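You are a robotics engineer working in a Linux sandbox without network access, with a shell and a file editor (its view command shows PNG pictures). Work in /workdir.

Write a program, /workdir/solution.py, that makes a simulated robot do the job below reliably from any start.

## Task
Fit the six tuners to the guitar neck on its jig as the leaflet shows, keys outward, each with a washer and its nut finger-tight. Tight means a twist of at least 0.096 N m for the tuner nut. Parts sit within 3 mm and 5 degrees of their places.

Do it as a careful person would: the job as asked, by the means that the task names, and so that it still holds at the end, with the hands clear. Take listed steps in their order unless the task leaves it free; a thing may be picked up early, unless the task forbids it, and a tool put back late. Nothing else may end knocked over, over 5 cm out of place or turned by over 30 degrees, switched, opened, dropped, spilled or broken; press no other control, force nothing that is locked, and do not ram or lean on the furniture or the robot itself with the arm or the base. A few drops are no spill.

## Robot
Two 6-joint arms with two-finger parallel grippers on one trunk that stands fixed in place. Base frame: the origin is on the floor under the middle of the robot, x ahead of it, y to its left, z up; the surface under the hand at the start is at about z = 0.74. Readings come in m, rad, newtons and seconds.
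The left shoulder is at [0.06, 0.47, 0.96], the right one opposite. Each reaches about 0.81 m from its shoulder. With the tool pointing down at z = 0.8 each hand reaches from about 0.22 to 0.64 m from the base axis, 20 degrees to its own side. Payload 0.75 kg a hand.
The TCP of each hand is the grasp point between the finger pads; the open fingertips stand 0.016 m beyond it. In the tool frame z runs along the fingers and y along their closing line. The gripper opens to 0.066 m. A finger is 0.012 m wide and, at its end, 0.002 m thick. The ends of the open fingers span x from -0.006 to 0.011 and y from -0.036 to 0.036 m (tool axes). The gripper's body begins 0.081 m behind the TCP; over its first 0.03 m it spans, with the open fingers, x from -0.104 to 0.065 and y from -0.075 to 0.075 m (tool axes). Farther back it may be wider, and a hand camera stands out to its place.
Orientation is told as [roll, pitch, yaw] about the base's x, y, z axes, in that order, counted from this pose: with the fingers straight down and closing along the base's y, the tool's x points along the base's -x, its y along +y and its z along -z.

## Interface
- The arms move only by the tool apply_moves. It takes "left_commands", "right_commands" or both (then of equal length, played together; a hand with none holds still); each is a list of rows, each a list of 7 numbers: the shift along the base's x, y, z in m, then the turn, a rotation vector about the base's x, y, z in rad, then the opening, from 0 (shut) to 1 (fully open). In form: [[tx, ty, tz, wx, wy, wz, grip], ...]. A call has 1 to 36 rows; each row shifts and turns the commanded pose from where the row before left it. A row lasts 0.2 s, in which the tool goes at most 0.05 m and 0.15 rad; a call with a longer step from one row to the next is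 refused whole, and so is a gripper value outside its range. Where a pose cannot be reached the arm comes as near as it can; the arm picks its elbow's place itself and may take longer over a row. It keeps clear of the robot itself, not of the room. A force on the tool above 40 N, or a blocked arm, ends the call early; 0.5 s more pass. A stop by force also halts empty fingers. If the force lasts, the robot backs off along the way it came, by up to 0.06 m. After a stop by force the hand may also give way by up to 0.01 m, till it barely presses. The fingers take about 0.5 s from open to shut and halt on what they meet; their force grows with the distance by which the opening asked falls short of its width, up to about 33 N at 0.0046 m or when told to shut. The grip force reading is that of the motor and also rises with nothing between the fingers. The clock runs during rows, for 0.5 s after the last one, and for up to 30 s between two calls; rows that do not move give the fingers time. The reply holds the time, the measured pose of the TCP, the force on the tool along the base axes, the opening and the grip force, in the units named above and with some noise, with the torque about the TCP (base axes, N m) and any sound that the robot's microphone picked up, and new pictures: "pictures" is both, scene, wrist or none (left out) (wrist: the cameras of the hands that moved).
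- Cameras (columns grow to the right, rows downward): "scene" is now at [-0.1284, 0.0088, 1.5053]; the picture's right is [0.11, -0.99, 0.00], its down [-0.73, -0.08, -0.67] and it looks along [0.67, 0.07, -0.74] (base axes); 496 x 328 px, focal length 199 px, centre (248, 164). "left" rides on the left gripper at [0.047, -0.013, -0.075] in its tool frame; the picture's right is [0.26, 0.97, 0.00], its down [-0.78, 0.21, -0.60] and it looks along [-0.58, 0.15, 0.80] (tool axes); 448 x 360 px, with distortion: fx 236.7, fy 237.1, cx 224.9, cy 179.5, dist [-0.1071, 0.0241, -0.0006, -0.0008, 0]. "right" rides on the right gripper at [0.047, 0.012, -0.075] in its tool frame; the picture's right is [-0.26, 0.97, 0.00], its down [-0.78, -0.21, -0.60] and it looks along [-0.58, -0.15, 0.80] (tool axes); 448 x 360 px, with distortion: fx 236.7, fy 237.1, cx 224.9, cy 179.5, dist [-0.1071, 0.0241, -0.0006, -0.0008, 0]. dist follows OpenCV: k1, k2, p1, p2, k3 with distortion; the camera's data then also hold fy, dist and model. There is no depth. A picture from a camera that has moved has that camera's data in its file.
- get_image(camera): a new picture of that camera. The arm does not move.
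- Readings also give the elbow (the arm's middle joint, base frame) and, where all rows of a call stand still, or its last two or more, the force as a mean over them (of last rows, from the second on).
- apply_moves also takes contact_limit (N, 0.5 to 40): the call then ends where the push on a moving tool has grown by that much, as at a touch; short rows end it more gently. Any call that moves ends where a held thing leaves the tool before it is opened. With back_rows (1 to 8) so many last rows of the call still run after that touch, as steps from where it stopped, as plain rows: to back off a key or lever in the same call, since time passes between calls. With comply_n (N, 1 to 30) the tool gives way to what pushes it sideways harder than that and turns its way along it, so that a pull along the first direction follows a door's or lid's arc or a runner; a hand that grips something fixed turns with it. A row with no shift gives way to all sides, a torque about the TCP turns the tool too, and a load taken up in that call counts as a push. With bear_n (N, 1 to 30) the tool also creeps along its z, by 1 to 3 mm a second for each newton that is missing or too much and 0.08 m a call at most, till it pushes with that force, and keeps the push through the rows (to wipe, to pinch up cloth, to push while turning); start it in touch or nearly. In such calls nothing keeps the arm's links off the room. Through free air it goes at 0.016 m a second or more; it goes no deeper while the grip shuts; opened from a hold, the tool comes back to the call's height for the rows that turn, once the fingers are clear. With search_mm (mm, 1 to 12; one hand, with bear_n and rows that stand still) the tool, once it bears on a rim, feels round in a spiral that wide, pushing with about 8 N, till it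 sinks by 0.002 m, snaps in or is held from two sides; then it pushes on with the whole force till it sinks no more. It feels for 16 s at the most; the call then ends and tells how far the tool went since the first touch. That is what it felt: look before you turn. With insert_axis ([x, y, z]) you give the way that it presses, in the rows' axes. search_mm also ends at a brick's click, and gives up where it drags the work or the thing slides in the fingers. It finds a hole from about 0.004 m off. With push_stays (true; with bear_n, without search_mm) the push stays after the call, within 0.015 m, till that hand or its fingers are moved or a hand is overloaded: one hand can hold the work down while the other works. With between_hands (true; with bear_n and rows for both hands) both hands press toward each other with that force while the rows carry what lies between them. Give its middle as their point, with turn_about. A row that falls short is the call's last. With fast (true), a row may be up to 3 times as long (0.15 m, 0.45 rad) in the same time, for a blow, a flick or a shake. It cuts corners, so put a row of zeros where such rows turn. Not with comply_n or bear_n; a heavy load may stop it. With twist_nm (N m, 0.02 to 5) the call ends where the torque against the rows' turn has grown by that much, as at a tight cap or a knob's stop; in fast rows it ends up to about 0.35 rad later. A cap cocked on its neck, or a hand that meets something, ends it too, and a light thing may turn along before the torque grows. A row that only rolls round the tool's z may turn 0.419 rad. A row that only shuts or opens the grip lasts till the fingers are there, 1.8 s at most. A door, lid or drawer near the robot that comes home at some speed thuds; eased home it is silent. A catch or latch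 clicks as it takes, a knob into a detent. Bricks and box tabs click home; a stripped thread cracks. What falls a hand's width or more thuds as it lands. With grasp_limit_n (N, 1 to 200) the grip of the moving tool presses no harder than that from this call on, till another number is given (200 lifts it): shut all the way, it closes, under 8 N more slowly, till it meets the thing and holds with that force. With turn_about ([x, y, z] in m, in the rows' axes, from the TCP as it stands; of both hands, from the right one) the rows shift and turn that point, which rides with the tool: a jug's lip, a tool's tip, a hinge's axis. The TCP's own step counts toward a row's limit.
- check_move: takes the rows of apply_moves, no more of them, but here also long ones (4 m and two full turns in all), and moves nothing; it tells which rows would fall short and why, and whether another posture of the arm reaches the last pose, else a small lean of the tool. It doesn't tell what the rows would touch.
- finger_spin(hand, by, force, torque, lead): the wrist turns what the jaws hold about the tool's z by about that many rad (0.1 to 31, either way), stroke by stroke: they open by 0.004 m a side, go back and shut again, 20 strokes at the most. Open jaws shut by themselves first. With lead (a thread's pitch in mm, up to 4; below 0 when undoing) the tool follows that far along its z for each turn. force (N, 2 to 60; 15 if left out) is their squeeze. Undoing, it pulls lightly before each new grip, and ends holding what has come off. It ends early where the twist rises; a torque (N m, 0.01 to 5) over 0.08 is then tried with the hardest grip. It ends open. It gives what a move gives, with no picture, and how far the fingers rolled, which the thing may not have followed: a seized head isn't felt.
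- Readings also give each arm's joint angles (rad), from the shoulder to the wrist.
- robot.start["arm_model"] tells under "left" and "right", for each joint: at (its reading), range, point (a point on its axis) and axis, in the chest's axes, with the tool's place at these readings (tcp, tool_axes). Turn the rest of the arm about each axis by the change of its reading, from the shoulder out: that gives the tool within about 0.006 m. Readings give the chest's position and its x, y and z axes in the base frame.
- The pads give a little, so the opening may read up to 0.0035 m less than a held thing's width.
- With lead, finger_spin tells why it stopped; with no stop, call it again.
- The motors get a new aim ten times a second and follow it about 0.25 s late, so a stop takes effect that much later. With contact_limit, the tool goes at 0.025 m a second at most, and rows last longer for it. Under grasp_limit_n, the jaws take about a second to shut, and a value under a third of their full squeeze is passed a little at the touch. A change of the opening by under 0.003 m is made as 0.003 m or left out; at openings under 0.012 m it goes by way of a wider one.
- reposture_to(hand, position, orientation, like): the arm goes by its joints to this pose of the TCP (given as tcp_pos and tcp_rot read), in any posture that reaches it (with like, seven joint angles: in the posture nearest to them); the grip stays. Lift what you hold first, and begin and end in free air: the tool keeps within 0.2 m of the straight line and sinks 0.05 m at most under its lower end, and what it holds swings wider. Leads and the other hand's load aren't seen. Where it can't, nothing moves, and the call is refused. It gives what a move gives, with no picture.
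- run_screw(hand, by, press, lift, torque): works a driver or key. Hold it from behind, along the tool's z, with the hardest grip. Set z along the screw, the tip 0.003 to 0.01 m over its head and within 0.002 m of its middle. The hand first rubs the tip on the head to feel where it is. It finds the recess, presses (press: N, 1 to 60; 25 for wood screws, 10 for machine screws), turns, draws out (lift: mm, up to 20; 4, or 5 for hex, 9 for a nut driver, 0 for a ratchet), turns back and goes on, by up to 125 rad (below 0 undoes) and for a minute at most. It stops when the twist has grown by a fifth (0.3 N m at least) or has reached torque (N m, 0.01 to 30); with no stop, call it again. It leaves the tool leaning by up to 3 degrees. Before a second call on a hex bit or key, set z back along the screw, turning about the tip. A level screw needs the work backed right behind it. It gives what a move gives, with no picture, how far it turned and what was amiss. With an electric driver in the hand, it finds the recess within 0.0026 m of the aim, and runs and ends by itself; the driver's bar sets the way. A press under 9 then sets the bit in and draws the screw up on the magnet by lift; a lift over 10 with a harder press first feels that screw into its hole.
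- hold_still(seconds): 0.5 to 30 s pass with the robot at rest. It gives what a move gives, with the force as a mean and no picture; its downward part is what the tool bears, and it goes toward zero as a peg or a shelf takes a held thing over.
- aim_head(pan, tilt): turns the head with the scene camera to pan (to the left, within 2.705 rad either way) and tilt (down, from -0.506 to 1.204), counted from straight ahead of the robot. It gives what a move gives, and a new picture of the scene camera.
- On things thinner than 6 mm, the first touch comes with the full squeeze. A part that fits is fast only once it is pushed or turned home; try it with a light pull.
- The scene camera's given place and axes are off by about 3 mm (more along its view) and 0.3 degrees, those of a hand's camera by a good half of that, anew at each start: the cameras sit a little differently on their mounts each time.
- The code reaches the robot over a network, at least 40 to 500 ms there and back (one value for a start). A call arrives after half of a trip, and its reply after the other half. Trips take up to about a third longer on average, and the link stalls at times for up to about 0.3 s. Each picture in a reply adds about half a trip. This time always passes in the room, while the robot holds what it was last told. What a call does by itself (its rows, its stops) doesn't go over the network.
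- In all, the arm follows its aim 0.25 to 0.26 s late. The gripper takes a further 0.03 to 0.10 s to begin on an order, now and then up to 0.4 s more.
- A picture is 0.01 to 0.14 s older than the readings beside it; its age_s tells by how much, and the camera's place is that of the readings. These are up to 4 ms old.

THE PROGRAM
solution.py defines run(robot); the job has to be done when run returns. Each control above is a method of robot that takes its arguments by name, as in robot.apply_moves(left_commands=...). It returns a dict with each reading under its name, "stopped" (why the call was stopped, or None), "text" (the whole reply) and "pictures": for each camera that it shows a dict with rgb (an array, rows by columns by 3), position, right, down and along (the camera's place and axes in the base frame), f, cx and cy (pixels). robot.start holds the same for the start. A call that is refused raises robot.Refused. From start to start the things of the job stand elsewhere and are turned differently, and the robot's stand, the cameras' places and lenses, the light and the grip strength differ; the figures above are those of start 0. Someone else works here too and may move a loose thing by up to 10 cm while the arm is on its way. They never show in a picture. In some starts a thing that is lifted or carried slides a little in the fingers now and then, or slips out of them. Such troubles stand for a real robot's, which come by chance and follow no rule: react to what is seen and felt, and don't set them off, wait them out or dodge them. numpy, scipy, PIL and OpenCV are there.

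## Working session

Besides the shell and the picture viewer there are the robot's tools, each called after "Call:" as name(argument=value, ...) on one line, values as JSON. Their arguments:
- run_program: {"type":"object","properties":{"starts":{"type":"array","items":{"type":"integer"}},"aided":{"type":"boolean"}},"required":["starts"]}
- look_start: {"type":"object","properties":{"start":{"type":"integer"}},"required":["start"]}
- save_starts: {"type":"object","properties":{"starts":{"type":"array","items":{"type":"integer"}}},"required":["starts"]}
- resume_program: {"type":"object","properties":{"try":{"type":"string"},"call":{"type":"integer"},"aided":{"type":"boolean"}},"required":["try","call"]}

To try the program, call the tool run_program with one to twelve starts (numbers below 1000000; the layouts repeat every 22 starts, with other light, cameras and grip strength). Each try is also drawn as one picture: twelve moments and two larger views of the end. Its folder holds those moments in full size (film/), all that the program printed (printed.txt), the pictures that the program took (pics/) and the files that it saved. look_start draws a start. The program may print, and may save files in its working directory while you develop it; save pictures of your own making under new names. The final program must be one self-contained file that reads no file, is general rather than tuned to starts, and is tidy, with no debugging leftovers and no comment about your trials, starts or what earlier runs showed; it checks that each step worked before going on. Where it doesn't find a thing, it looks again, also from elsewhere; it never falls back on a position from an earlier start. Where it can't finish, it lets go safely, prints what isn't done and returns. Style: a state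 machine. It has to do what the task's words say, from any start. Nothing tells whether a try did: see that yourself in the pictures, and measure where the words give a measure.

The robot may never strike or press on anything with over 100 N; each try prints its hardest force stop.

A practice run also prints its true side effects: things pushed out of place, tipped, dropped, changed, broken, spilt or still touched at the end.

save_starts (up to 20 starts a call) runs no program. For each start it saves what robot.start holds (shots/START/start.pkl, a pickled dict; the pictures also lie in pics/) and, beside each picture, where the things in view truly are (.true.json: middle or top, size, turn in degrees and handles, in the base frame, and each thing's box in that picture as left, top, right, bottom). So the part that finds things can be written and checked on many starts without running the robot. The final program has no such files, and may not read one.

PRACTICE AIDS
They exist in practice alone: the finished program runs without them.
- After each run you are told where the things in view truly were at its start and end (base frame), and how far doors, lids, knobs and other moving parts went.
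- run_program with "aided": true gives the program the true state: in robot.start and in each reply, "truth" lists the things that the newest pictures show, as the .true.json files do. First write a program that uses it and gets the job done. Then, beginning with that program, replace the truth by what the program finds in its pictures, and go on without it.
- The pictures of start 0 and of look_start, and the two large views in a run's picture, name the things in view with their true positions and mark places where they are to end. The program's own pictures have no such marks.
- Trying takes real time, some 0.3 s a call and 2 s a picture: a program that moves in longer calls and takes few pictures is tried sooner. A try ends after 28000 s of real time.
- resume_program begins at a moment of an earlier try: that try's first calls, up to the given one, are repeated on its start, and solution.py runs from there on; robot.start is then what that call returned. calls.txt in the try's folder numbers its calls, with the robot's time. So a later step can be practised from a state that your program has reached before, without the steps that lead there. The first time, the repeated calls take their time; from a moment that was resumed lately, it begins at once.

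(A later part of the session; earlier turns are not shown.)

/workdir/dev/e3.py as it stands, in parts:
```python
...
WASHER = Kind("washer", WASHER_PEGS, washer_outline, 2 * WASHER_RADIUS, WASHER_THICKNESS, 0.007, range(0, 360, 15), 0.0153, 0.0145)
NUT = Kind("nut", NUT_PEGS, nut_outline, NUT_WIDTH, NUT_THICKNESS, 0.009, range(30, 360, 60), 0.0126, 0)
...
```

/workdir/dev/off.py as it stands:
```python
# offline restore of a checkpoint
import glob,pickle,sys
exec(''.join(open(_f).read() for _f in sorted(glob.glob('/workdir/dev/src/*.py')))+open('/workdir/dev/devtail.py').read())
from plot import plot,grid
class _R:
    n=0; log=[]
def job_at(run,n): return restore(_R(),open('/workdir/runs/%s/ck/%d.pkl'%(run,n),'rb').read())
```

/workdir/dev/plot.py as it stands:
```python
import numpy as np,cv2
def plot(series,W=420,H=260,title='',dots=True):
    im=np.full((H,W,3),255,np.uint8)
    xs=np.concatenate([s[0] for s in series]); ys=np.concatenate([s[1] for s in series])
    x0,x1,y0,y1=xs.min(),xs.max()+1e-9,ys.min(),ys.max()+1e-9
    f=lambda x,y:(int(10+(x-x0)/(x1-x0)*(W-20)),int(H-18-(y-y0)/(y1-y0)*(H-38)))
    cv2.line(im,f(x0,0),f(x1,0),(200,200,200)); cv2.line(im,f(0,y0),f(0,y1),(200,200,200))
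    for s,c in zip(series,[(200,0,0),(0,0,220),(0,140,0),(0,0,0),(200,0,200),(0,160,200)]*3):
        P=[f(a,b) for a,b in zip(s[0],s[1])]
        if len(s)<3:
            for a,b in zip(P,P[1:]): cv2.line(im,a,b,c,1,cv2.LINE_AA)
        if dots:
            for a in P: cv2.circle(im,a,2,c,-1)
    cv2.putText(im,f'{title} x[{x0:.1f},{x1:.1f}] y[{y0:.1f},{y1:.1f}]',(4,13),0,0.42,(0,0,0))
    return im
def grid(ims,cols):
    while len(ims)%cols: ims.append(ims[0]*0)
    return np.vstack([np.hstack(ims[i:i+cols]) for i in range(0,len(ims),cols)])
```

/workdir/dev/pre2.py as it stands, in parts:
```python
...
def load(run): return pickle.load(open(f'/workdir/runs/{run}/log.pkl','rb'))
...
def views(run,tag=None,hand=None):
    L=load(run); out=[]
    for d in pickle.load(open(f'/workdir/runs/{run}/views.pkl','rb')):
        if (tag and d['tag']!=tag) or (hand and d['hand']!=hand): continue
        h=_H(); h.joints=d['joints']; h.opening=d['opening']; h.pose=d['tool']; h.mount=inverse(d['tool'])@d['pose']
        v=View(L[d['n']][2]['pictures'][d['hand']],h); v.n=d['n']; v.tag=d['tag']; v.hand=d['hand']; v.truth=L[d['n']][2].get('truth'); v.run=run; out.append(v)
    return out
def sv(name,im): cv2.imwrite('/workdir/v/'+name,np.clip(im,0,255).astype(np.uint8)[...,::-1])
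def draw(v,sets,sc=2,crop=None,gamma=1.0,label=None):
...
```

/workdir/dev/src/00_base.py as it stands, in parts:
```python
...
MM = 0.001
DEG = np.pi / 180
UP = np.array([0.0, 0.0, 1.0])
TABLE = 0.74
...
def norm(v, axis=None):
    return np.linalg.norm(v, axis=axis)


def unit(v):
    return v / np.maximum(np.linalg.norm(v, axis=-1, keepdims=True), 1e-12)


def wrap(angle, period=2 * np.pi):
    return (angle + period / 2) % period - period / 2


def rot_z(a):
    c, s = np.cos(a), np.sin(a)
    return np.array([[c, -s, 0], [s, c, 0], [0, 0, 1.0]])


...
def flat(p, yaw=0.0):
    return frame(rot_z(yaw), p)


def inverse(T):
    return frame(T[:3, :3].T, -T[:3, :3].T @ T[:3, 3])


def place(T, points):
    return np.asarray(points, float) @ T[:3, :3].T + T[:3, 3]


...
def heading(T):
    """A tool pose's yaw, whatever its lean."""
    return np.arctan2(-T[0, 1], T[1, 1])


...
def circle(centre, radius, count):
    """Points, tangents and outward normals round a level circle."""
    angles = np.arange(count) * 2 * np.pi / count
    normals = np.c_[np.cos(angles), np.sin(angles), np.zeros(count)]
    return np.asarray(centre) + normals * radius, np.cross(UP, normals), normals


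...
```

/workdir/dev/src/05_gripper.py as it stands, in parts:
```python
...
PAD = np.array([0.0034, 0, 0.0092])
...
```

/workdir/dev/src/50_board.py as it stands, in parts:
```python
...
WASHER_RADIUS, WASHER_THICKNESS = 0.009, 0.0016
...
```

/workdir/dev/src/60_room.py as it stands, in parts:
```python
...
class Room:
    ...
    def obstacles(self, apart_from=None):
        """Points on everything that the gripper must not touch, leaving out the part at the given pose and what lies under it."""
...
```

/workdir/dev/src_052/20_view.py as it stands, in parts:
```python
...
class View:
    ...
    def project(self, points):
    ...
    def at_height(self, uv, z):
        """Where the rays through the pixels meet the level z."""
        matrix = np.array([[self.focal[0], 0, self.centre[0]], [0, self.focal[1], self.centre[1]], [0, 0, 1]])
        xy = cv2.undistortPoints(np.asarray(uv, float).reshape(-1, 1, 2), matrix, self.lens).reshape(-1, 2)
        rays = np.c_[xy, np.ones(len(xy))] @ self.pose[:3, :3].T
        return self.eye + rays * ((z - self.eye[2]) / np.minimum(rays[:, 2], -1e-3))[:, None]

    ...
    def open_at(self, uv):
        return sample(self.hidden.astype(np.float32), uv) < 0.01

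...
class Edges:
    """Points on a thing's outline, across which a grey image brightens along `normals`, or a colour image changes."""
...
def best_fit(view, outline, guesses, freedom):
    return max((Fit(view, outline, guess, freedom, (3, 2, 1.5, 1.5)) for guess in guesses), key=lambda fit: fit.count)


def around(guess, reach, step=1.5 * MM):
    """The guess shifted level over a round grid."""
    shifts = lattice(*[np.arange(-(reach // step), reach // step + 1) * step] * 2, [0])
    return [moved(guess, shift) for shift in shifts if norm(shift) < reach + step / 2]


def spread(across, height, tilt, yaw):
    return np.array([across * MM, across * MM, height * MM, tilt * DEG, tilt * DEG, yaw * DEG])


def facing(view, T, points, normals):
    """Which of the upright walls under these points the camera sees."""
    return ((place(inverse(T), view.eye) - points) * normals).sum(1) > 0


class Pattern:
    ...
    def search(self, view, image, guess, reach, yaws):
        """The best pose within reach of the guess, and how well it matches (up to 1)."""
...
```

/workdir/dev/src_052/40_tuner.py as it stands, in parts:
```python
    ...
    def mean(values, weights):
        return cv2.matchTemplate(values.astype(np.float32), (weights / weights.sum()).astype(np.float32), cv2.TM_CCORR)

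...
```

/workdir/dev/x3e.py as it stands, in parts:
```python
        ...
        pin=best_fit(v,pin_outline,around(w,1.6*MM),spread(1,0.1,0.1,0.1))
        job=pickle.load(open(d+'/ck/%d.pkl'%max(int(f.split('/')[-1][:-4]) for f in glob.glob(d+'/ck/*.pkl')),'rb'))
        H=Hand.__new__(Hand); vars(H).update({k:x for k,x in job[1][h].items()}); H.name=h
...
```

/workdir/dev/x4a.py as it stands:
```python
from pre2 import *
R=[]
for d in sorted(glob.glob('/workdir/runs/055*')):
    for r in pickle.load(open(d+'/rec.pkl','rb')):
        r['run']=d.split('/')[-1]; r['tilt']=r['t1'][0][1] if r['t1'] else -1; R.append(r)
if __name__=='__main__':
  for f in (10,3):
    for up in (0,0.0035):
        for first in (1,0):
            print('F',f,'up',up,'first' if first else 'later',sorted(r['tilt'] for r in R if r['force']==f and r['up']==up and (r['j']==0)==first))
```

```bash
cd /workdir/dev; cat > x4b.py <<'E'
exec(open('x4a.py').read().split("if __name__")[0])
PIN_RADIUS,PIN_TOP=0.004,0.0014
def pin_outline(view,T):
    points,tangents,normals=circle(UP*PIN_TOP,PIN_RADIUS,28)
    far=(unit((place(inverse(T),view.eye))) @ normals.T)<0.25
    return [Edges(view.red,points[far],tangents[far],-normals[far],12)]
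def outer(view,T):
    points,tangents,normals=circle((0,0,0),WASHER_RADIUS,48); wall=facing(view,T,points,normals)
    return [Edges(view.rgb.max(2),points-UP*WASHER_THICKNESS*wall[:,None],tangents,normals,12)]
cache={};out=[]
for r in R:
    if r['run'] not in cache: cache={r['run']:{v.n:v for v in views(r['run'])}}
    a,b=cache[r['run']][r['n0']],cache[r['run']][r['n1']]; A=rot_z(heading(a.tool))
    pa,pb=[best_fit(v,pin_outline,around(r['pin'],1.6*MM),spread(1,0.1,0.1,0.1)).pose for v in (a,b)]
    wa=best_fit(a,outer,around(pa,1.6*MM),spread(1,0.1,0.1,0.1)).pose
    wb=best_fit(b,outer,around(pb,1.6*MM),spread(1,1.5,10,0.1)).pose
    f=lambda x:(x@A*1e3)
    r.update(est=f(pa[:3,3]-r['pin'][:3,3]),hp=f(place(a.tool,PAD)-pa[:3,3]),wp=f(wa[:3,3]-pa[:3,3]),dh=f(place(b.tool,PAD)-place(a.tool,PAD)),dp=f(pb[:3,3]-pa[:3,3]),nb=wb[:3,2]@A/DEG,wb=f(wb[:3,3]-pb[:3,3]),op=a.opening,roll=np.arcsin(a.tool[2,1])/DEG)
pickle.dump(R,open('x4.pkl','wb'))
print('pin est err',np.std([r['est'][:2] for r in R],0),np.mean([r['est'][:2] for r in R],0))
S=sorted(R,key=lambda r:-r['tilt'])
for r in S[:30]+S[-14:]: print(r['tilt'],r['run'][9:],r['n0'],'F',r['force'],'up',int(r['up']*1e3),'L',round(r['lean']/DEG),'hand-pin',r['hp'][:2].round(1),'w-pin',r['wp'][:2].round(1),'dh',r['dh'].round(1),'dpin',r['dp'][:2].round(1),'n',r['nb'][:2].round(),'roll %.1f'%r['roll'])
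E
python3 x4b.py
```

```text
pin est err [0.37 0.42] [-0.03  0.05]
63 6 359 F 10 up 3 L 30 hand-pin [ 1.  -1.1] w-pin [-0.3  0.2] dh [ 0.5  0.7 -0.1] dpin [-0.6 -1.4] n [-1. -1.] roll -0.9
20 5 94 F 10 up 3 L 0 hand-pin [0.1 0.1] w-pin [1.  0.8] dh [-1.7 -0.2 -1.6] dpin [0.3 1. ] n [-1. 19.] roll -0.1
18 1 255 F 10 up 3 L 22 hand-pin [-0.7  0.8] w-pin [0.1 0.4] dh [-0.7  0.2  0.4] dpin [-0.4  0.3] n [ 2. -9.] roll 0.2
16 1 73 F 10 up 3 L 30 hand-pin [-0.5  1.2] w-pin [-0.1  0.4] dh [-0.7 -0.3  0.2] dpin [0.2 0.1] n [ 1. -7.] roll 0.4
16 5 110 F 10 up 0 L 0 hand-pin [ 0.2 -1. ] w-pin [ 0.1 -1.1] dh [-0.3  0.2  0. ] dpin [-0.3 -0.6] n [ 2. -9.] roll -0.5
15 5 309 F 3 up 0 L 0 hand-pin [-0.4 -1.1] w-pin [-1.3  0.1] dh [ 0.4  0.2 -0.2] dpin [-0.6  0.1] n [ 2. 13.] roll -0.2
15 7 201 F 3 up 0 L 12 hand-pin [-0.2  0.4] w-pin [-0.9 -0.3] dh [0.4 0.  0.3] dpin [-0.2 -0.2] n [ 4. -9.] roll -0.0
15 9 277 F 3 up 0 L 0 hand-pin [-0.8 -1.4] w-pin [ 0.  -0.5] dh [-0.8  0.4 -1.8] dpin [-0.8 -0.1] n [ 3. 10.] roll 0.0
13 7 82 F 10 up 3 L 12 hand-pin [-0.2  0.9] w-pin [0.6 0.6] dh [ 0.9 -0.5 -0. ] dpin [-0.   0.1] n [  4. -11.] roll 0.0
13 9 175 F 10 up 0 L 0 hand-pin [-0.4 -1.1] w-pin [-0.3 -0.6] dh [ 0.2 -0.1 -0.3] dpin [-0.3 -0.1] n [ 3. 12.] roll -0.1
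12 10 517 F 3 up 3 L 22 hand-pin [-2.   0.7] w-pin [-0.   0.8] dh [ 0.2  0.3 -0.3] dpin [-0.3  0.9] n [ 6. -7.] roll 0.8
11 5 121 F 3 up 3 L 0 hand-pin [-0.2 -0.2] w-pin [-0.2 -0.2] dh [3.1 1.3 2.5] dpin [0.2 0.1] n [ 5. -3.] roll -0.6
11 9 145 F 3 up 0 L 0 hand-pin [ 1.2 -0.3] w-pin [-0.2 -0.6] dh [0.6 0.9 0.2] dpin [ 0.6 -0.1] n [ 5. -7.] roll -0.3
11 9 216 F 3 up 3 L 0 hand-pin [1.1 0.4] w-pin [0.5 0.1] dh [0.7 0.3 0.8] dpin [-0.2  0.6] n [ 6. -5.] roll -0.1
11 9 342 F 3 up 3 L -12 hand-pin [ 0.2 -0.2] w-pin [ 0.5 -0.3] dh [-0.5  0.   0.1] dpin [ 1.2 -0.7] n [1. 9.] roll 0.0
10 0 263 F 3 up 3 L 22 hand-pin [ 1.1 -2.1] w-pin [-0.3 -0.8] dh [0.1 0.1 0.1] dpin [ 0.  -0.8] n [8. 7.] roll 0.5
10 5 80 F 10 up 3 L 12 hand-pin [-1.9  0.2] w-pin [-0.5  1.3] dh [ 0.7 -0.1  0.1] dpin [0.  1.1] n [5. 8.] roll -0.0
10 5 167 F 10 up 0 L 12 hand-pin [-0.1 -0.4] w-pin [ 0.6 -0.9] dh [-1.   0.8  0.4] dpin [1.6 1.4] n [ 4. -7.] roll -0.3
10 5 297 F 10 up 0 L 0 hand-pin [-0.2  0.4] w-pin [-0.5 -0.7] dh [ 0.2 -0.6 -0.1] dpin [-0.2 -0.1] n [ 4. -8.] roll -0.1
9 0 470 F 10 up 3 L 22 hand-pin [ 0.3 -2. ] w-pin [ 0.5 -1.5] dh [-0.   0.   0.1] dpin [ 0.3 -0. ] n [7. 6.] roll 0.4
9 0 552 F 3 up 3 L 12 hand-pin [-0.2 -2.4] w-pin [-0.3 -1.6] dh [0.3 0.4 0.1] dpin [-0.1 -0.8] n [7. 8.] roll -0.5
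9 10 277 F 3 up 0 L 30 hand-pin [-1.7 -0.2] w-pin [ 0.1 -1. ] dh [ 0.1 -1.   0.2] dpin [ 0.3 -0.5] n [-1.  3.] roll 0.8
9 10 438 F 10 up 0 L 30 hand-pin [-2.4  1. ] w-pin [0.4 0.5] dh [ 0.   0.1 -0. ] dpin [0.1 0.3] n [-3. -6.] roll 0.0
9 10 470 F 10 up 0 L 22 hand-pin [-1.1  0.2] w-pin [ 0.1 -0.7] dh [ 0.6 -0.3 -0.2] dpin [ 0.1 -0.3] n [ 9. -1.] roll 0.7
9 16 162 F 3 up 3 L 22 hand-pin [-0.7 -1.4] w-pin [ 0.1 -1. ] dh [-0.4 -0.   0.3] dpin [-0. -0.] n [2. 2.] roll 0.7
9 16 490 F 3 up 3 L 22 hand-pin [-1.  -1.3] w-pin [ 0.1 -0.6] dh [0.4 0.4 0.1] dpin [ 0.  -0.1] n [4. 5.] roll -1.5
9 16 505 F 3 up 0 L 22 hand-pin [-0.9 -1.1] w-pin [ 0.1 -1.1] dh [ 0.4  1.  -0.2] dpin [0.  0.6] n [3. 1.] roll 0.1
9 6 337 F 10 up 0 L 30 hand-pin [ 1.8 -0.5] w-pin [ 0.6 -0.8] dh [ 0.6 -0.4 -0.6] dpin [ 2.5 -0.4] n [-5. -5.] roll -0.7
9 7 231 F 10 up 3 L 0 hand-pin [ 1.6 -0.2] w-pin [0.4 0.6] dh [-1.1 -0.3  0.1] dpin [-0.2 -0. ] n [3. 9.] roll -0.0
9 7 248 F 10 up 0 L 0 hand-pin [-0.5  0.3] w-pin [-0.2 -0.6] dh [ 0.1 -0.   0.1] dpin [-0.2 -0.1] n [ 3. -8.] roll 0.1
0 6 280 F 10 up 3 L 30 hand-pin [0.8 0.4] w-pin [-0.7  0.6] dh [-1.9 -2.   2.2] dpin [-0. -0.] n [-5.  2.] roll -0.1
0 6 301 F 10 up 3 L 30 hand-pin [ 2.1 -0.9] w-pin [0.1 0.1] dh [1.7 0.6 0.4] dpin [-1.4  0.5] n [-9. -3.] roll -1.4
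0 6 323 F 3 up 3 L 30 hand-pin [ 0.5 -0.3] w-pin [-1.4 -0.3] dh [0.1 0.3 0.1] dpin [-0.6  0.5] n [-11.   2.] roll -1.0
0 6 406 F 3 up 0 L 22 hand-pin [ 1.  -0.2] w-pin [-0.1  0.9] dh [0.2 0.4 0.1] dpin [ 0.  -0.3] n [ 7. -3.] roll -1.0
0 7 145 F 3 up 3 L 12 hand-pin [0.8 0.2] w-pin [0.  0.8] dh [-0.7 -0.5  0.6] dpin [0.1 0.5] n [6. 3.] roll 0.2
0 7 154 F 3 up 0 L 12 hand-pin [-1.3  0.6] w-pin [ 0.4 -0.8] dh [-0.5  0.2 -0.9] dpin [-0.2 -0. ] n [ 6. -0.] roll 0.1
0 7 224 F 3 up 3 L 0 hand-pin [-1.6  0.6] w-pin [-0.1 -0.2] dh [-0.2 -0.   0.1] dpin [-0.1 -0.3] n [ 5. -0.] roll 0.0
0 7 268 F 3 up 0 L 0 hand-pin [-1.5  0.5] w-pin [-0.2  0.5] dh [-0.3  0.1 -0. ] dpin [0.1 0. ] n [ 3. -0.] roll -0.1
0 7 303 F 10 up 0 L 0 hand-pin [-1.3  1.1] w-pin [ 0.4 -1.2] dh [-0.2  0.1 -0. ] dpin [-0.2  0. ] n [ 4. -1.] roll 0.1
0 7 317 F 3 up 3 L 0 hand-pin [-1.8  0.6] w-pin [0.6 1. ] dh [0.4 0.3 0.2] dpin [-0.2 -0.1] n [ 2. -2.] roll 0.2
0 7 357 F 3 up 3 L 0 hand-pin [ 0.8 -0. ] w-pin [ 0.8 -0.1] dh [ 0.4 -0.4  1.1] dpin [0.4 0.7] n [ 4. -1.] roll 0.6
0 7 366 F 3 up 0 L 0 hand-pin [-0.1  0.4] w-pin [ 0.2 -1.2] dh [ 0.4 -0.1 -0. ] dpin [-0.5 -0.2] n [ 3. -3.] roll -0.0
0 9 93 F 3 up 0 L 12 hand-pin [ 0.6 -0.4] w-pin [ 0.4 -1.6] dh [ 1.1 -0.3 -0.2] dpin [0.2 0.4] n [8. 2.] roll -0.4
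0 9 295 F 10 up 0 L 0 hand-pin [ 0.5 -1.3] w-pin [-0.6 -1.5] dh [ 0.2 -0.2  0.1] dpin [-0.  -0.3] n [7. 8.] roll -0.2
```

```bash
cd /workdir/dev; cat > x4c.py <<'E'
from pre2 import *
R=pickle.load(open('x4.pkl','rb'))
t=np.array([min(r['tilt'],25) for r in R])
F=dict(hp=[abs(r['hp'][1]) for r in R],hp_after=[abs(r['hp'][1]+r['dh'][1]) for r in R],push=[abs(r['hp'][1]-r['wp'][1]) for r in R],push2=[abs(r['hp'][1]+r['dh'][1]-r['wp'][1]) for r in R],wpy=[abs(r['wp'][1]) for r in R],wpx=[abs(r['wp'][0]) for r in R],dz=[r['dh'][2] for r in R],dx=[abs(r['dh'][0]) for r in R],hx=[abs(r['hp'][0]) for r in R],lean=[r['lean']/DEG for r in R],op=[r['op']*1e3 for r in R],roll=[abs(r['roll']) for r in R],sy=[r['hp'][1] for r in R])
for k,v in F.items():
    v=np.array(v); o=np.argsort(v); print('%8s'%k,' | '.join('%.1f: %.1f %2d%%'%(v[q].mean(),t[q].mean(),100*(t[q]>=9).mean()) for q in np.array_split(o,5)))
ny=np.array([abs(r['nb'][1]) for r in R])
for lo,hi in ((0,2),(3,5),(6,8),(9,11),(12,25)): print(lo,hi,np.percentile(ny[(t>=lo)&(t<=hi)],[0,10,50,90,100]))
E
python3 x4c.py
```

```text
      hp 0.1: 4.1 15% | 0.4: 4.2 21% | 0.7: 3.9 13% | 1.1: 4.6 21% | 1.8: 3.5 13%
hp_after 0.1: 4.8 21% | 0.4: 3.6 13% | 0.7: 3.9 18% | 1.1: 5.1 21% | 1.8: 3.0 10%
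    push 0.1: 4.1 15% | 0.3: 3.8 15% | 0.5: 4.0 15% | 0.8: 4.4 16% | 1.2: 3.9 21%
   push2 0.1: 3.5  7% | 0.3: 3.8 15% | 0.5: 5.7 28% | 0.9: 3.7 16% | 1.5: 3.5 16%
     wpy 0.1: 4.3  7% | 0.3: 4.6 18% | 0.7: 5.5 31% | 0.9: 3.6 18% | 1.4: 2.2  8%
     wpx 0.0: 4.1 15% | 0.2: 4.8 26% | 0.4: 4.0 18% | 0.6: 3.9 16% | 1.4: 3.5  8%
      dz -0.9: 3.8 10% | -0.1: 4.5 21% | 0.1: 4.4 21% | 0.3: 4.6 24% | 1.4: 2.9  8%
      dx 0.1: 3.5 13% | 0.2: 4.2 13% | 0.5: 4.9 26% | 0.8: 4.3 21% | 1.6: 3.4 10%
      hx 0.1: 5.1 26% | 0.4: 4.0 13% | 0.8: 3.9 13% | 1.1: 4.5 16% | 1.9: 2.8 16%
    lean -15.7: 4.8 15% | 0.3: 4.4 21% | 13.8: 3.6 15% | 23.7: 4.0 21% | 30.0: 3.6 10%
      op 21.8: 3.4 10% | 22.6: 3.4 10% | 23.2: 3.8 18% | 25.4: 5.2 27% | 26.3: 4.5 18%
    roll 0.0: 5.4 26% | 0.1: 3.7  7% | 0.3: 3.6 15% | 0.5: 3.9 16% | 0.8: 3.7 18%
      sy -1.8: 3.5 15% | -0.8: 4.9 21% | -0.2: 4.1 15% | 0.3: 4.1 18% | 1.0: 3.7 13%
0 2 [0.04 0.33 1.5  4.54 8.44]
3 5 [ 0.44  1.04  2.93  6.5  12.31]
6 8 [ 0.19  0.74  4.61  7.67 10.27]
9 11 [0.46 0.96 5.54 8.17 9.04]
12 25 [ 0.93  6.63  9.18 12.55 19.26]
```

```bash
cd /workdir/dev; cat > x4d.py <<'E'
from pre2 import *
from collections import defaultdict
D=defaultdict(list)
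for run in ('055_start0','055_start7','053_start8'):
    L=load(run); last=None
    for i,(n,k,o) in enumerate(L):
        if n=='apply_moves':
            h='left' if 'left_commands' in k else 'right'; rows=np.array(k[h+'_commands'])
            j=max(j for j in range(i) if 'time' in L[j][2] and h+'_opening' in L[j][2])
            if len(rows)==1:
                key=('move',) if np.any(rows[0,:6]) else (k.get('grasp_limit_n'),round(rows[0,6]*66),round(L[j][2][h+'_opening']*1e3/3)*3)
                D[run,key].append((o['time']-L[j][2]['time'],o[h+'_opening']*1e3,o[h+'_grasp_force']))
for k,v in D.items():
    if len(v)>3: print(k,len(v),np.median(v,0),np.std(v,0))
E
python3 x4d.py
```

```text
('055_start0', ('move',)) 283 [ 0.8 25.6  0.1] [0.27 2.55 0.07]
('055_start0', (None, 22, 30)) 5 [ 1.  23.1  0.1] [0.1  0.9  0.05]
('055_start0', (None, 26, 24)) 11 [ 0.8 26.2  0. ] [0.25 0.32 0.07]
('055_start0', (3, 14, 27)) 6 [ 1.6  17.4   4.25] [0.29 0.39 0.51]
('055_start0', (None, 26, 18)) 20 [ 1.15 26.5   0.05] [0.16 0.45 0.06]
('055_start0', (None, 22, 27)) 29 [ 1.3 22.5  0. ] [0.25 0.78 0.06]
('055_start0', (None, 26, 21)) 12 [ 0.9 25.6  0.1] [0.1  0.19 0.24]
('055_start0', (None, 26, 15)) 4 [ 1.1 26.2  0. ] [0.07 0.09 0.04]
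('055_start0', (10, 14, 24)) 5 [ 1.2 17.2  8.1] [0.12 0.52 1.25]
('055_start0', (None, 30, 27)) 6 [ 1.3 30.1  0.1] [0.24 0.31 0.05]
('055_start0', (10, 14, 27)) 4 [ 1.35 17.4   8.5 ] [0.05 0.   0.22]
('055_start0', (3, 14, 24)) 4 [ 1.4  17.6   4.05] [0.04 0.09 0.59]
('055_start7', ('move',)) 153 [ 0.9 26.4  0. ] [0.38 2.19 0.07]
('055_start7', (None, 22, 30)) 6 [ 1.1  22.75  0.05] [0.04 0.59 0.09]
('055_start7', (None, 22, 27)) 19 [ 1.4 22.3  0.1] [0.23 0.38 0.06]
('055_start7', (None, 26, 18)) 21 [ 1.4 26.   0.1] [0.14 0.32 0.06]
('055_start7', (None, 26, 21)) 4 [ 1.25 26.    0.  ] [0.21 0.25 0.04]
('055_start7', (10, 14, 24)) 4 [ 1.35 17.2   9.05] [0.08 0.41 0.88]
('055_start7', (3, 14, 21)) 7 [ 1.9 17.7  2.6] [0.3  0.59 0.21]
('055_start7', (None, 30, 27)) 6 [ 1.4  29.8   0.05] [0.2  0.28 0.05]
('055_start7', (10, 14, 21)) 5 [ 1.3 17.4  8.4] [0.17 0.2  0.24]
('053_start8', ('move',)) 591 [ 0.9 24.3  0.1] [0.29 9.63 9.97]
('053_start8', (200, 0, 30)) 10 [ 1.1   8.   27.05] [0.04 0.   0.23]
('053_start8', (None, 24, 9)) 6 [ 1.95 23.9   0.1 ] [0.07 0.   0.08]
('053_start8', (None, 45, 24)) 6 [ 1.1 44.8  0.1] [0.09 0.   0.06]
('053_start8', (None, 26, 9)) 4 [ 1.75 25.8   0.1 ] [0.25 0.   0.13]
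('053_start8', (None, 22, 30)) 6 [ 1.1 23.9  0.1] [0.04 0.56 0.05]
('053_start8', (10, 14, 24)) 4 [ 1.2 16.9  7.4] [0.17 0.6  0.74]
('053_start8', (None, 45, 27)) 6 [ 1.1  45.2   0.05] [0.04 0.   0.05]
('053_start8', (None, 26, 24)) 5 [ 1.7 27.   0.1] [0.23 1.07 0.04]
('053_start8', (None, 18, 27)) 5 [ 1.1 20.1  0. ] [0.16 0.88 0.05]
('053_start8', (None, 22, 15)) 6 [ 1.65 21.7   0.1 ] [0.36 0.   0.05]
('053_start8', (8, 0, 30)) 95 [ 2.1 13.7  7.6] [0.14 0.37 0.77]
('053_start8', (None, 30, 12)) 65 [ 1.1 30.4  0. ] [0.2  0.17 0.05]
('053_start8', (None, 30, 15)) 25 [ 1.1 30.   0. ] [0.17 0.34 0.07]
('053_start8', (None, 45, 30)) 36 [ 1.1 45.2  0.1] [0.08 0.37 0.05]
('053_start8', (None, 30, 0)) 4 [ 1.1  30.    0.05] [0.04 0.   0.05]
```

```bash
cd /workdir/dev; cat > x3f.py <<'E'
from pre2 import *
import re
ims=[];D=[]
for d in sorted(glob.glob('/workdir/runs/054*')):
    run=d.split('/')[-1]
    land=[l for l in open(d+'/out.txt') if l.startswith('LANDED')]
    for l in land:
        m=re.match(r'LANDED (\w+) \((\d+), \[(.*?)\], (\d+)',l)
        D.append((l.split()[1],run[9:],None) if not m else (m[1],run[9:],int(m[2]),float(m[3].split(',')[2]),int(m[4])))
    V=views(run,'dropped')
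    for v in V[-3:][:2]: 
        ts=[t for t in v.truth if t['name']=='fibre washer' and t['centre'][2]<0.76]
        if ts:
            t=min(ts,key=lambda t:norm(v.project(np.array(t['centre']))-v.centre)); ims.append(draw(v,[],2,(t['centre'],50),1.0,run[9:]+' t%d'%t['tilt']))
for k in ('washer','nut'):
    Q=[x for x in D if x[0]==k]; print(k,len(Q),'None',sum(x[2] is None for x in Q),'dist',np.percentile([x[2] for x in Q if x[2] is not None],[50,75,90,100]),Counter((x[3],min(x[4],180-x[4])//10*10) for x in Q if x[2] is not None))
ims+=[ims[0]*0]*(-len(ims)%6); sv('a.png',np.vstack([np.hstack(ims[k:k+6]) for k in range(0,len(ims),6)]))
E
python3 x3f.py
```

```text
washer 54 None 1 dist [ 7.  12.  16.6 24. ] Counter({(0.741, 0): 38, (0.753, 0): 3, (0.813, 0): 2, (0.745, 20): 2, (0.769, 0): 1, (0.814, 0): 1, (0.748, 90): 1, (0.761, 0): 1, (0.747, 0): 1, (0.745, 30): 1, (0.749, 10): 1, (0.757, 0): 1})
nut 75 None 3 dist [ 21.5  50.   94.6 235. ] Counter({(0.743, 0): 43, (0.747, 90): 21, (0.763, 0): 5, (0.755, 0): 2, (0.759, 0): 1})
```

View /workdir/v/a.png

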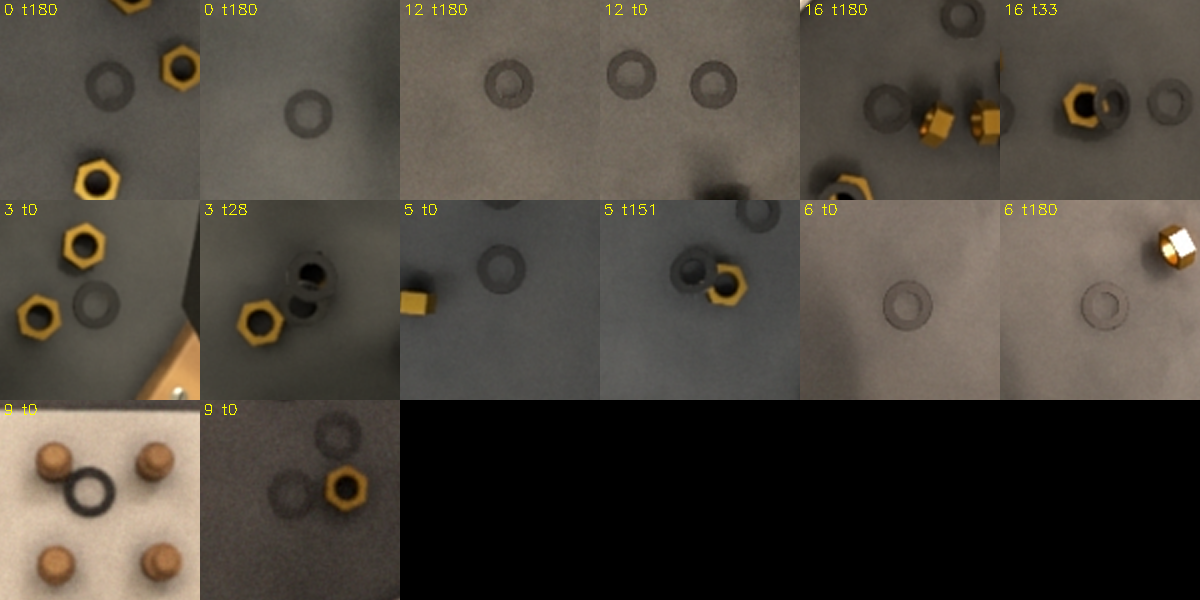

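```bash
cd /workdir/dev; cat > x4e.py <<'E'
from pre2 import *
R=pickle.load(open('x4.pkl','rb'))
for f in (3,10):
    for lo,hi in ((0,0.0245),(0.0245,1)):
        for up in (0,0.0035):
            t=np.array(sorted(r['tilt'] for r in R if r['force']==f and lo<r['op']<hi and r['up']==up)); print(f,lo,up,len(t),t.mean().round(1),t)
for run in sorted({r['run'] for r in R}): print(run,sorted(r['tilt'] for r in R if r['run']==run))
E
python3 x4e.py
```

```text
3 0 0 30 4.0 [ 0  0  0  0  0  1  1  1  1  1  2  2  2  2  2  3  3  4  4  4  4  5  5  6  8  9  9 11 15 15]
3 0 0.0035 26 3.5 [ 0  0  0  0  0  0  0  0  0  1  1  1  2  2  2  3  5  5  5  6  7  8  9 11 11 12]
3 0.0245 0 16 3.6 [ 0  0  0  0  1  1  1  3  3  3  4  5  6  7  8 15]
3 0.0245 0.0035 21 4.1 [ 0  0  0  0  0  1  1  2  2  4  4  4  5  5  6  6  7  9  9 10 11]
10 0 0 31 3.0 [ 0  0  0  0  0  0  0  0  0  1  1  1  1  1  1  2  2  2  2  2  2  4  5  5  6  7  8  9  9 10 13]
10 0 0.0035 33 3.8 [ 0  0  0  0  0  0  1  1  1  1  1  1  1  1  2  2  3  3  3  4  5  5  5  5  5  6  6  7  8  9  9 10 20]
10 0.0245 0 16 5.1 [ 0  1  1  1  1  1  3  3  4  7  7  9  9  9 10 16]
10 0.0245 0.0035 15 9.8 [ 0  0  1  1  2  3  4  4  5  8  9 13 16 18 63]
055_start0 [0, 0, 0, 0, 0, 0, 1, 1, 1, 1, 1, 1, 1, 2, 2, 2, 3, 3, 6, 7, 8, 9, 9, 10]
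055_start1 [0, 0, 0, 0, 0, 1, 1, 1, 1, 1, 1, 2, 2, 3, 4, 4, 4, 5, 5, 6, 6, 8, 16, 18]
055_start10 [0, 0, 0, 0, 0, 0, 0, 0, 0, 1, 1, 1, 1, 2, 2, 2, 5, 6, 8, 8, 9, 9, 9, 12]
055_start16 [0, 0, 0, 1, 1, 2, 2, 2, 3, 3, 3, 4, 4, 5, 5, 5, 5, 5, 6, 7, 7, 9, 9, 9]
055_start5 [0, 0, 1, 1, 2, 2, 2, 2, 3, 3, 3, 4, 4, 5, 5, 6, 10, 10, 10, 11, 15, 16, 20]
055_start6 [0, 0, 0, 0, 0, 0, 1, 1, 1, 1, 1, 1, 1, 2, 4, 5, 5, 6, 6, 9, 63]
055_start7 [0, 0, 0, 0, 0, 0, 0, 0, 1, 1, 2, 2, 3, 4, 4, 4, 5, 5, 7, 8, 9, 9, 13, 15]
055_start9 [0, 0, 1, 1, 1, 1, 2, 3, 3, 4, 4, 5, 5, 7, 7, 7, 8, 9, 9, 11, 11, 11, 13, 15]
```

```bash
cd /workdir/runs; for d in 0[2-5]*; do [ -f $d/out.txt ] && awk -v d=$d '/^== /{s=$2} /apply_moves stopped.*left the tool/{print d,s}' $d/out.txt; done | sort | uniq -c | awk '{printf "%s:%s:%s  ",$2,$3,$1}'; echo; for s in seat_tuner set_tuner_down carry_neck place_ring; do echo $s $(cat 04[3-9]*/out.txt 05*/out.txt | grep -c "^== $s"); done; grep -l "== seat_tuner" 0[45]*/out.txt | sed 's/.*start//;s/\/.*//' | sort -n | uniq -c | awk '{printf "%s:%s ",$2,$1}'
```

```text
029_start7::1  033_start7:place_ring:1  042_start7::1  043_start1:turn_nut:4  043_start13:seat_tuner:1  043_start2:seat_tuner:1  043_start9:seat_tuner:1  045_start2:set_tuner_down:1  053_start14:seat_tuner:1  053_start16:place_ring:2  053_start19:place_ring:1  053_start8:turn_nut:4  054_start16:pick:1  054_start3:pick:1  054_start6:flatpick:1  054_start6:pick:2  054_start9:flatpick:1  
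seat_tuner 911
set_tuner_down 191
carry_neck 114
place_ring 78
0:8 1:2 2:7 3:4 4:3 5:3 6:1 8:4 9:2 10:5 11:8 13:7 14:2 16:2 17:1 18:3 19:7 
```

```bash
cd /workdir/runs; grep -B8 -A3 "left the tool" 053_start14/out.txt | cut -c1-200 | head -30; grep -h "in hand" 05[1-3]*/out.txt | wc -l
```

```text
board [ 484.45 -150.95  752.  ] -93.24548109133703 neck [271.19 170.17 755.  ] -3.884583559640429
== search_tuners [32]
[(290.0, 29.0, 38), (503.0, -292.0, -66), (600.0, -269.0, -24), (607.0, -115.0, -15), (279.0, -162.0, -135), (296.0, -81.0, -121)]
== choose_tuner [40]
plan left [289.72  28.74] lean 0 az 230 cost 0.54 seat 0 spot None
== pick_tuner [40]
near 99 0.79 [ 0.35 -0.22 -0.1 ]
== seat_tuner [49]
   [50] apply_moves stopped: stopped in row 6 (left hand): the held thing left the tool; the commanded pose is now the measured one
   [50] ['stopped in row 6 (left hand): the held thing left the tool; the commanded pose is now the measured one']
!! TROUBLE Lost a part slipped out of the fingers 50
== recover [50]
== next_step [54]
410
```

```bash
cd /workdir/dev; cat > y1.py <<'E'
from pre2 import *
import time
def ring_scores(view, kind, T, half):
    step = 0.5 * MM
    image = -np.log(view.grey + 5) if kind is WASHER else np.log((view.red + 10) / (view.blue + 10))
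    plan = view.plan(image, T, (half + 0.013,) * 2, step)
    grid = np.moveaxis(np.mgrid[-26:27, -26:27], 0, -1) * step
    radii, sectors = norm(grid, 2), (np.arctan2(grid[..., 1], grid[..., 0]) % (2 * np.pi) * 4 / np.pi).astype(int) % 8
    def mean(values, zone):
        return cv2.matchTemplate(values.astype(np.float32), (zone / zone.sum()).astype(np.float32), cv2.TM_CCORR)
    seen, plan = mean(np.isnan(plan), radii < 0.012) < 0.01, np.nan_to_num(plan)
    ring, around_it = (radii > 0.0053) & (radii < kind.width / 2), (radii > kind.width / 2 + 0.0007) & (radii < kind.width / 2 + 0.0035)
    outer = np.sort([mean(plan, ring & (sectors == k)) - mean(plan, around_it & (sectors == k)) for k in range(8)], 0)
    inner = mean(plan, ring) - mean(plan, radii < 0.0045)
    scores = np.minimum(outer[1:4].mean(0), inner) if kind is WASHER else outer[2:6].mean(0)
    return np.where(seen, scores, 0), step
def peaks(view,kind,T,half,least):
    scores,step=ring_scores(view,kind,T,half)
    top=(scores==cv2.dilate(scores,np.ones((25,25))))&(scores>least)
    return sorted([(float(scores[i,j]),place(T,[i*step-half,j*step-half,0])) for i,j in np.argwhere(top)],key=lambda p:-p[0])
if __name__=='__main__':
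  for kind,name,least in ((WASHER,'fibre washer',0.008),(NUT,'tuner nut',0.1)):
    for d in sorted(glob.glob('/workdir/runs/054*')):
        run=d.split('/')[-1]; T_,F_,E_=[],[],[]; t0=time.time()
        for v in (views(run,'dropped')+views(run,'flatpick'))[::2]:
            c=v.at_height([v.centre],TABLE)[0] if v.tag=='dropped' else place(v.tool,PAD); half=0.08 if v.tag=='dropped' else 0.01
            T=flat([*c[:2],TABLE+kind.thickness]); P=peaks(v,kind,T,half,least)
            ts=[t for t in v.truth if t['name']==name]
            for t in ts:
                if t['centre'][2]<(0.742 if kind is WASHER else 0.748) and np.abs(t['centre'][:2]-c[:2]).max()<half-0.003 and v.open_at(v.project(circle(t['centre'],0.013,8)[0])).all():
                    m=[p for p in P if norm(p[1][:2]-t['centre'][:2])<0.007]; T_.append(m[0][0] if m else 0); E_+=[norm(m[0][1][:2]-t['centre'][:2])*1e3] if m else []
            F_+=[(round(p[0],3),v.n) for p in P if all(norm(p[1][:2]-t['centre'][:2])>0.015 for t in ts)]
        print(kind.name,run,len(T_),np.round(sorted(T_)[:5],3),'max err %.1f'%max(E_,default=0),'false',sorted(F_)[::-1][:5],'%.1fs'%(time.time()-t0))
E
python3 y1.py
```

```text
washer 054_start0 3 [0.   0.2  0.25] max err 6.8 false [(0.566, 452), (0.364, 225), (0.347, 402), (0.275, 541), (0.232, 225)] 1.1s
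washer 054_start1 2 [0.29 0.31] max err 4.5 false [(0.44, 397), (0.378, 324), (0.325, 240), (0.287, 397), (0.274, 441)] 0.8s
washer 054_start12 7 [0.   0.   0.02 0.02 0.25] max err 6.4 false [(0.332, 316), (0.31, 66), (0.299, 316), (0.296, 66), (0.249, 493)] 0.9s
washer 054_start16 6 [0.11 0.15 0.18 0.2  0.23] max err 6.3 false [(0.799, 293), (0.543, 293), (0.268, 183), (0.222, 257), (0.219, 145)] 0.7s
washer 054_start3 3 [0.14 0.25 0.29] max err 3.8 false [(0.57, 209), (0.264, 59), (0.26, 246), (0.257, 296), (0.251, 111)] 0.8s
washer 054_start5 9 [0 0 0 0 0] max err 5.0 false [(0.323, 101), (0.248, 186), (0.218, 300), (0.188, 152), (0.173, 101)] 0.6s
washer 054_start6 5 [0.08 0.16 0.2  0.27 0.29] max err 3.5 false [(0.292, 373), (0.216, 291), (0.187, 177), (0.137, 222), (0.136, 78)] 0.9s
washer 054_start9 5 [0.17 0.19 0.2  0.21 0.25] max err 4.9 false [(0.212, 375), (0.199, 182), (0.179, 287), (0.171, 462), (0.155, 249)] 0.9s
nut 054_start0 15 [0 0 0 0 0] max err 6.1 false [(0.818, 339), (0.461, 541), (0.441, 541), (0.441, 452), (0.438, 452)] 0.8s
nut 054_start1 12 [0.48 0.51 0.55 0.69 0.7 ] max err 6.0 false [(0.791, 397), (0.787, 397), (0.751, 441), (0.641, 441), (0.443, 441)] 0.7s
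nut 054_start12 18 [0 0 0 0 0] max err 6.7 false [(0.168, 111), (0.147, 222), (0.139, 316), (0.128, 493), (0.126, 366)] 0.8s
nut 054_start16 14 [0.47 0.59 0.6  0.63 0.71] max err 6.6 false [(0.875, 396), (0.859, 442), (0.848, 396), (0.759, 257), (0.756, 442)] 0.6s
nut 054_start3 9 [0.   0.75 0.75 0.76 0.77] max err 4.5 false [(0.78, 209), (0.765, 380), (0.751, 296), (0.286, 380), (0.2, 209)] 0.7s
nut 054_start5 5 [0 0 0 0 0] max err 0.0 false [(0.811, 152), (0.771, 186), (0.765, 152), (0.698, 300), (0.412, 186)] 0.6s
nut 054_start6 10 [0.63 0.77 0.8  0.8  0.8 ] max err 4.8 false [(0.258, 130), (0.254, 177), (0.252, 78), (0.249, 177), (0.231, 222)] 0.8s
nut 054_start9 8 [0.43 0.59 0.74 0.74 0.75] max err 6.4 false [(0.739, 249), (0.483, 462), (0.431, 497), (0.414, 249), (0.407, 249)] 0.8s
```

```bash
cd /workdir/dev; cat > y2.py <<'E'
from pre2 import *
import re
for d in sorted(glob.glob('/workdir/runs/05[345]*')):
    run=d.split('/')[-1]; L=load(run); txt=open(d+'/out.txt').read()
    m=re.search(r'board \[(.*?)\] (\S+) neck',txt)
    b=next((t for e in L[:40] for t in e[2].get('truth',[]) if t['name']=='peg board'),None)
    if b and m: print(run[:3]+run[9:],(np.array(m[1].split(),float)[:2]-np.array(b['centre'][:2])*1e3).round(),round(wrap(float(m[2])-b['yaw'],180),1),end=' | ')
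E
python3 y2.py
```

```text
0530 [ 5. -3.] -0.6 | 05311 [9. 2.] -0.1 | 05314 [ 2. -2.] -0.2 | 05316 [2. 7.] 0.8 | 05317 [ 5. -1.] -0.2 | 05318 [-5. -6.] -0.8 | 05319 [-3.  1.] 0.1 | 0532 [-7. -2.] 0.5 | 0533 [2. 0.] -0.1 | 0534 [3. 5.] -0.0 | 0538 [-0. -1.] -0.3 | 0540 [ 6. -4.] -0.5 | 05412 [ 5. -6.] -0.7 | 05416 [2. 7.] 0.8 | 0543 [2. 0.] 0.0 | 0546 [-1.  2.] 0.4 | 0549 [-4. -3.] -0.2 | 0550 [ 6. -4.] -0.5 | 05510 [-3. -1.] -0.2 | 05516 [2. 7.] 0.8 | 0556 [-2.  1.] 0.3 | 0557 [-1. -6.] 0.1 | 0559 [-5. -2.] -0.3 | 
```

```bash
cd /workdir/dev; cat > y3.py <<'E'
exec(open('off.py').read())
from pre2 import load,draw,sv
import pre2
exec(open('y1.py').read().split("if __name__")[0].replace('from pre2 import *',''))
ims=[]
for kind,name,least in ((WASHER,'fibre washer',0.008),(NUT,'tuner nut',0.1)):
    for d in sorted(glob.glob('/workdir/runs/054*')):
        run=d.split('/')[-1]; T_,F_,E_=[],[],[]
        room=job_at(run,max(int(f.split('/')[-1][:-4]) for f in glob.glob(d+'/ck/*.pkl')))[0].room; O=room.obstacles()
        V=pre2.views(run,'dropped')+pre2.views(run,'flatpick'); res=[]
        for v in V:
            c=v.at_height([v.centre],TABLE)[0] if v.tag=='dropped' else place(v.tool,PAD); half=0.08 if v.tag=='dropped' else 0.025
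            res.append((v,c,half,[p for p in peaks(v,kind,flat([*c[:2],TABLE+kind.thickness]),half,least) if norm(O[:,:2]-p[1][:2],1).min()>0.008],[t for t in v.truth if t['name']==name]))
        D=[P[0][1][:2]-t['centre'][:2] for v,c,half,P,ts in res if P for t in ts if norm(P[0][1][:2]-t['centre'][:2])<0.025]
        off=np.median(D,0)
        for v,c,half,P,ts in res:
            for t in ts:
                p0=t['centre'][:2]+off
                if t['centre'][2]<(0.742 if kind is WASHER else 0.748) and np.abs(p0-c[:2]).max()<half-0.003 and v.open_at(v.project(circle([*p0,TABLE],0.013,8)[0])).all() and norm(O[:,:2]-p0,1).min()>0.01:
                    m=[p for p in P if norm(p[1][:2]-p0)<0.005]; T_.append(m[0][0] if m else 0); E_+=[norm(m[0][1][:2]-p0)*1e3] if m else []
                    if T_[-1]<0.04: ims.append(draw(v,[],2,([*p0,TABLE],40),1.0,'T %.2f'%T_[-1]))
            for p in P:
                if all(norm(p[1][:2]-t['centre'][:2]-off)>0.012 for t in ts):
                    F_.append(p[0])
                    if p[0]>(0.1 if kind is WASHER else 0.4): ims.append(draw(v,[],2,(p[1],40),1.0,'F %.2f'%p[0]))
        print(kind.name,run,(off*1e3).round(),len(T_),np.round(sorted(T_)[:5],3),'max err %.1f'%max(E_,default=0),'false',np.round(sorted(F_)[::-1][:5],2))
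ims=ims[:48]; ims+=[ims[0]*0]*(-len(ims)%8); sv('a.png',np.vstack([np.hstack(ims[k:k+8]) for k in range(0,len(ims),8)]))
E
python3 y3.py
```

```text
washer 054_start0 [ 5. -3.] 12 [0.   0.02 0.04 0.05 0.2 ] max err 4.7 false [0.27 0.23 0.22 0.21 0.21]
washer 054_start1 [-0.  4.] 5 [0.18 0.2  0.27 0.29 0.31] max err 1.4 false [0.29 0.28 0.27 0.27 0.23]
washer 054_start12 [ 6. -3.] 17 [0.18 0.18 0.18 0.19 0.22] max err 1.7 false [0.23 0.21 0.19 0.19 0.19]
washer 054_start16 [ 4. -1.] 11 [0 0 0 0 0] max err 4.5 false [0.26 0.22 0.22 0.22 0.22]
washer 054_start3 [3. 2.] 4 [0.12 0.14 0.25 0.29] max err 2.0 false [0.31 0.2  0.19 0.19 0.18]
washer 054_start5 [11.  2.] 16 [0.1  0.12 0.12 0.13 0.13] max err 3.8 false [0.25 0.2  0.19 0.17 0.17]
washer 054_start6 [-1.  1.] 10 [0.08 0.1  0.12 0.14 0.15] max err 3.1 false [0.25 0.24 0.22 0.21 0.19]
washer 054_start9 [-3. -1.] 11 [0.13 0.17 0.19 0.19 0.2 ] max err 3.1 false [0.2  0.18 0.18 0.17 0.17]
nut 054_start0 [ 5. -2.] 37 [0.   0.43 0.49 0.49 0.49] max err 4.4 false [0.82 0.76 0.75 0.67 0.46]
nut 054_start1 [-1.  5.] 24 [0.48 0.51 0.55 0.62 0.66] max err 3.4 false [0.79 0.79 0.78 0.75 0.75]
nut 054_start12 [ 6. -3.] 21 [0.14 0.23 0.26 0.27 0.31] max err 4.0 false [0.12]
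nut 054_start16 [2. 5.] 31 [0.47 0.51 0.52 0.56 0.57] max err 3.0 false [0.87 0.86 0.85 0.78 0.77]
nut 054_start3 [3. 0.] 21 [0.   0.   0.64 0.7  0.73] max err 2.6 false [0.78 0.76 0.76 0.75]
nut 054_start5 [10.  3.] 9 [0.51 0.52 0.59 0.61 0.67] max err 2.4 false [0.82 0.81 0.8  0.79 0.79]
nut 054_start6 [-1.  1.] 17 [0.42 0.51 0.55 0.63 0.77] max err 4.4 false []
nut 054_start9 [-3. -2.] 18 [0.   0.59 0.6  0.62 0.67] max err 4.9 false [0.74 0.48]
```

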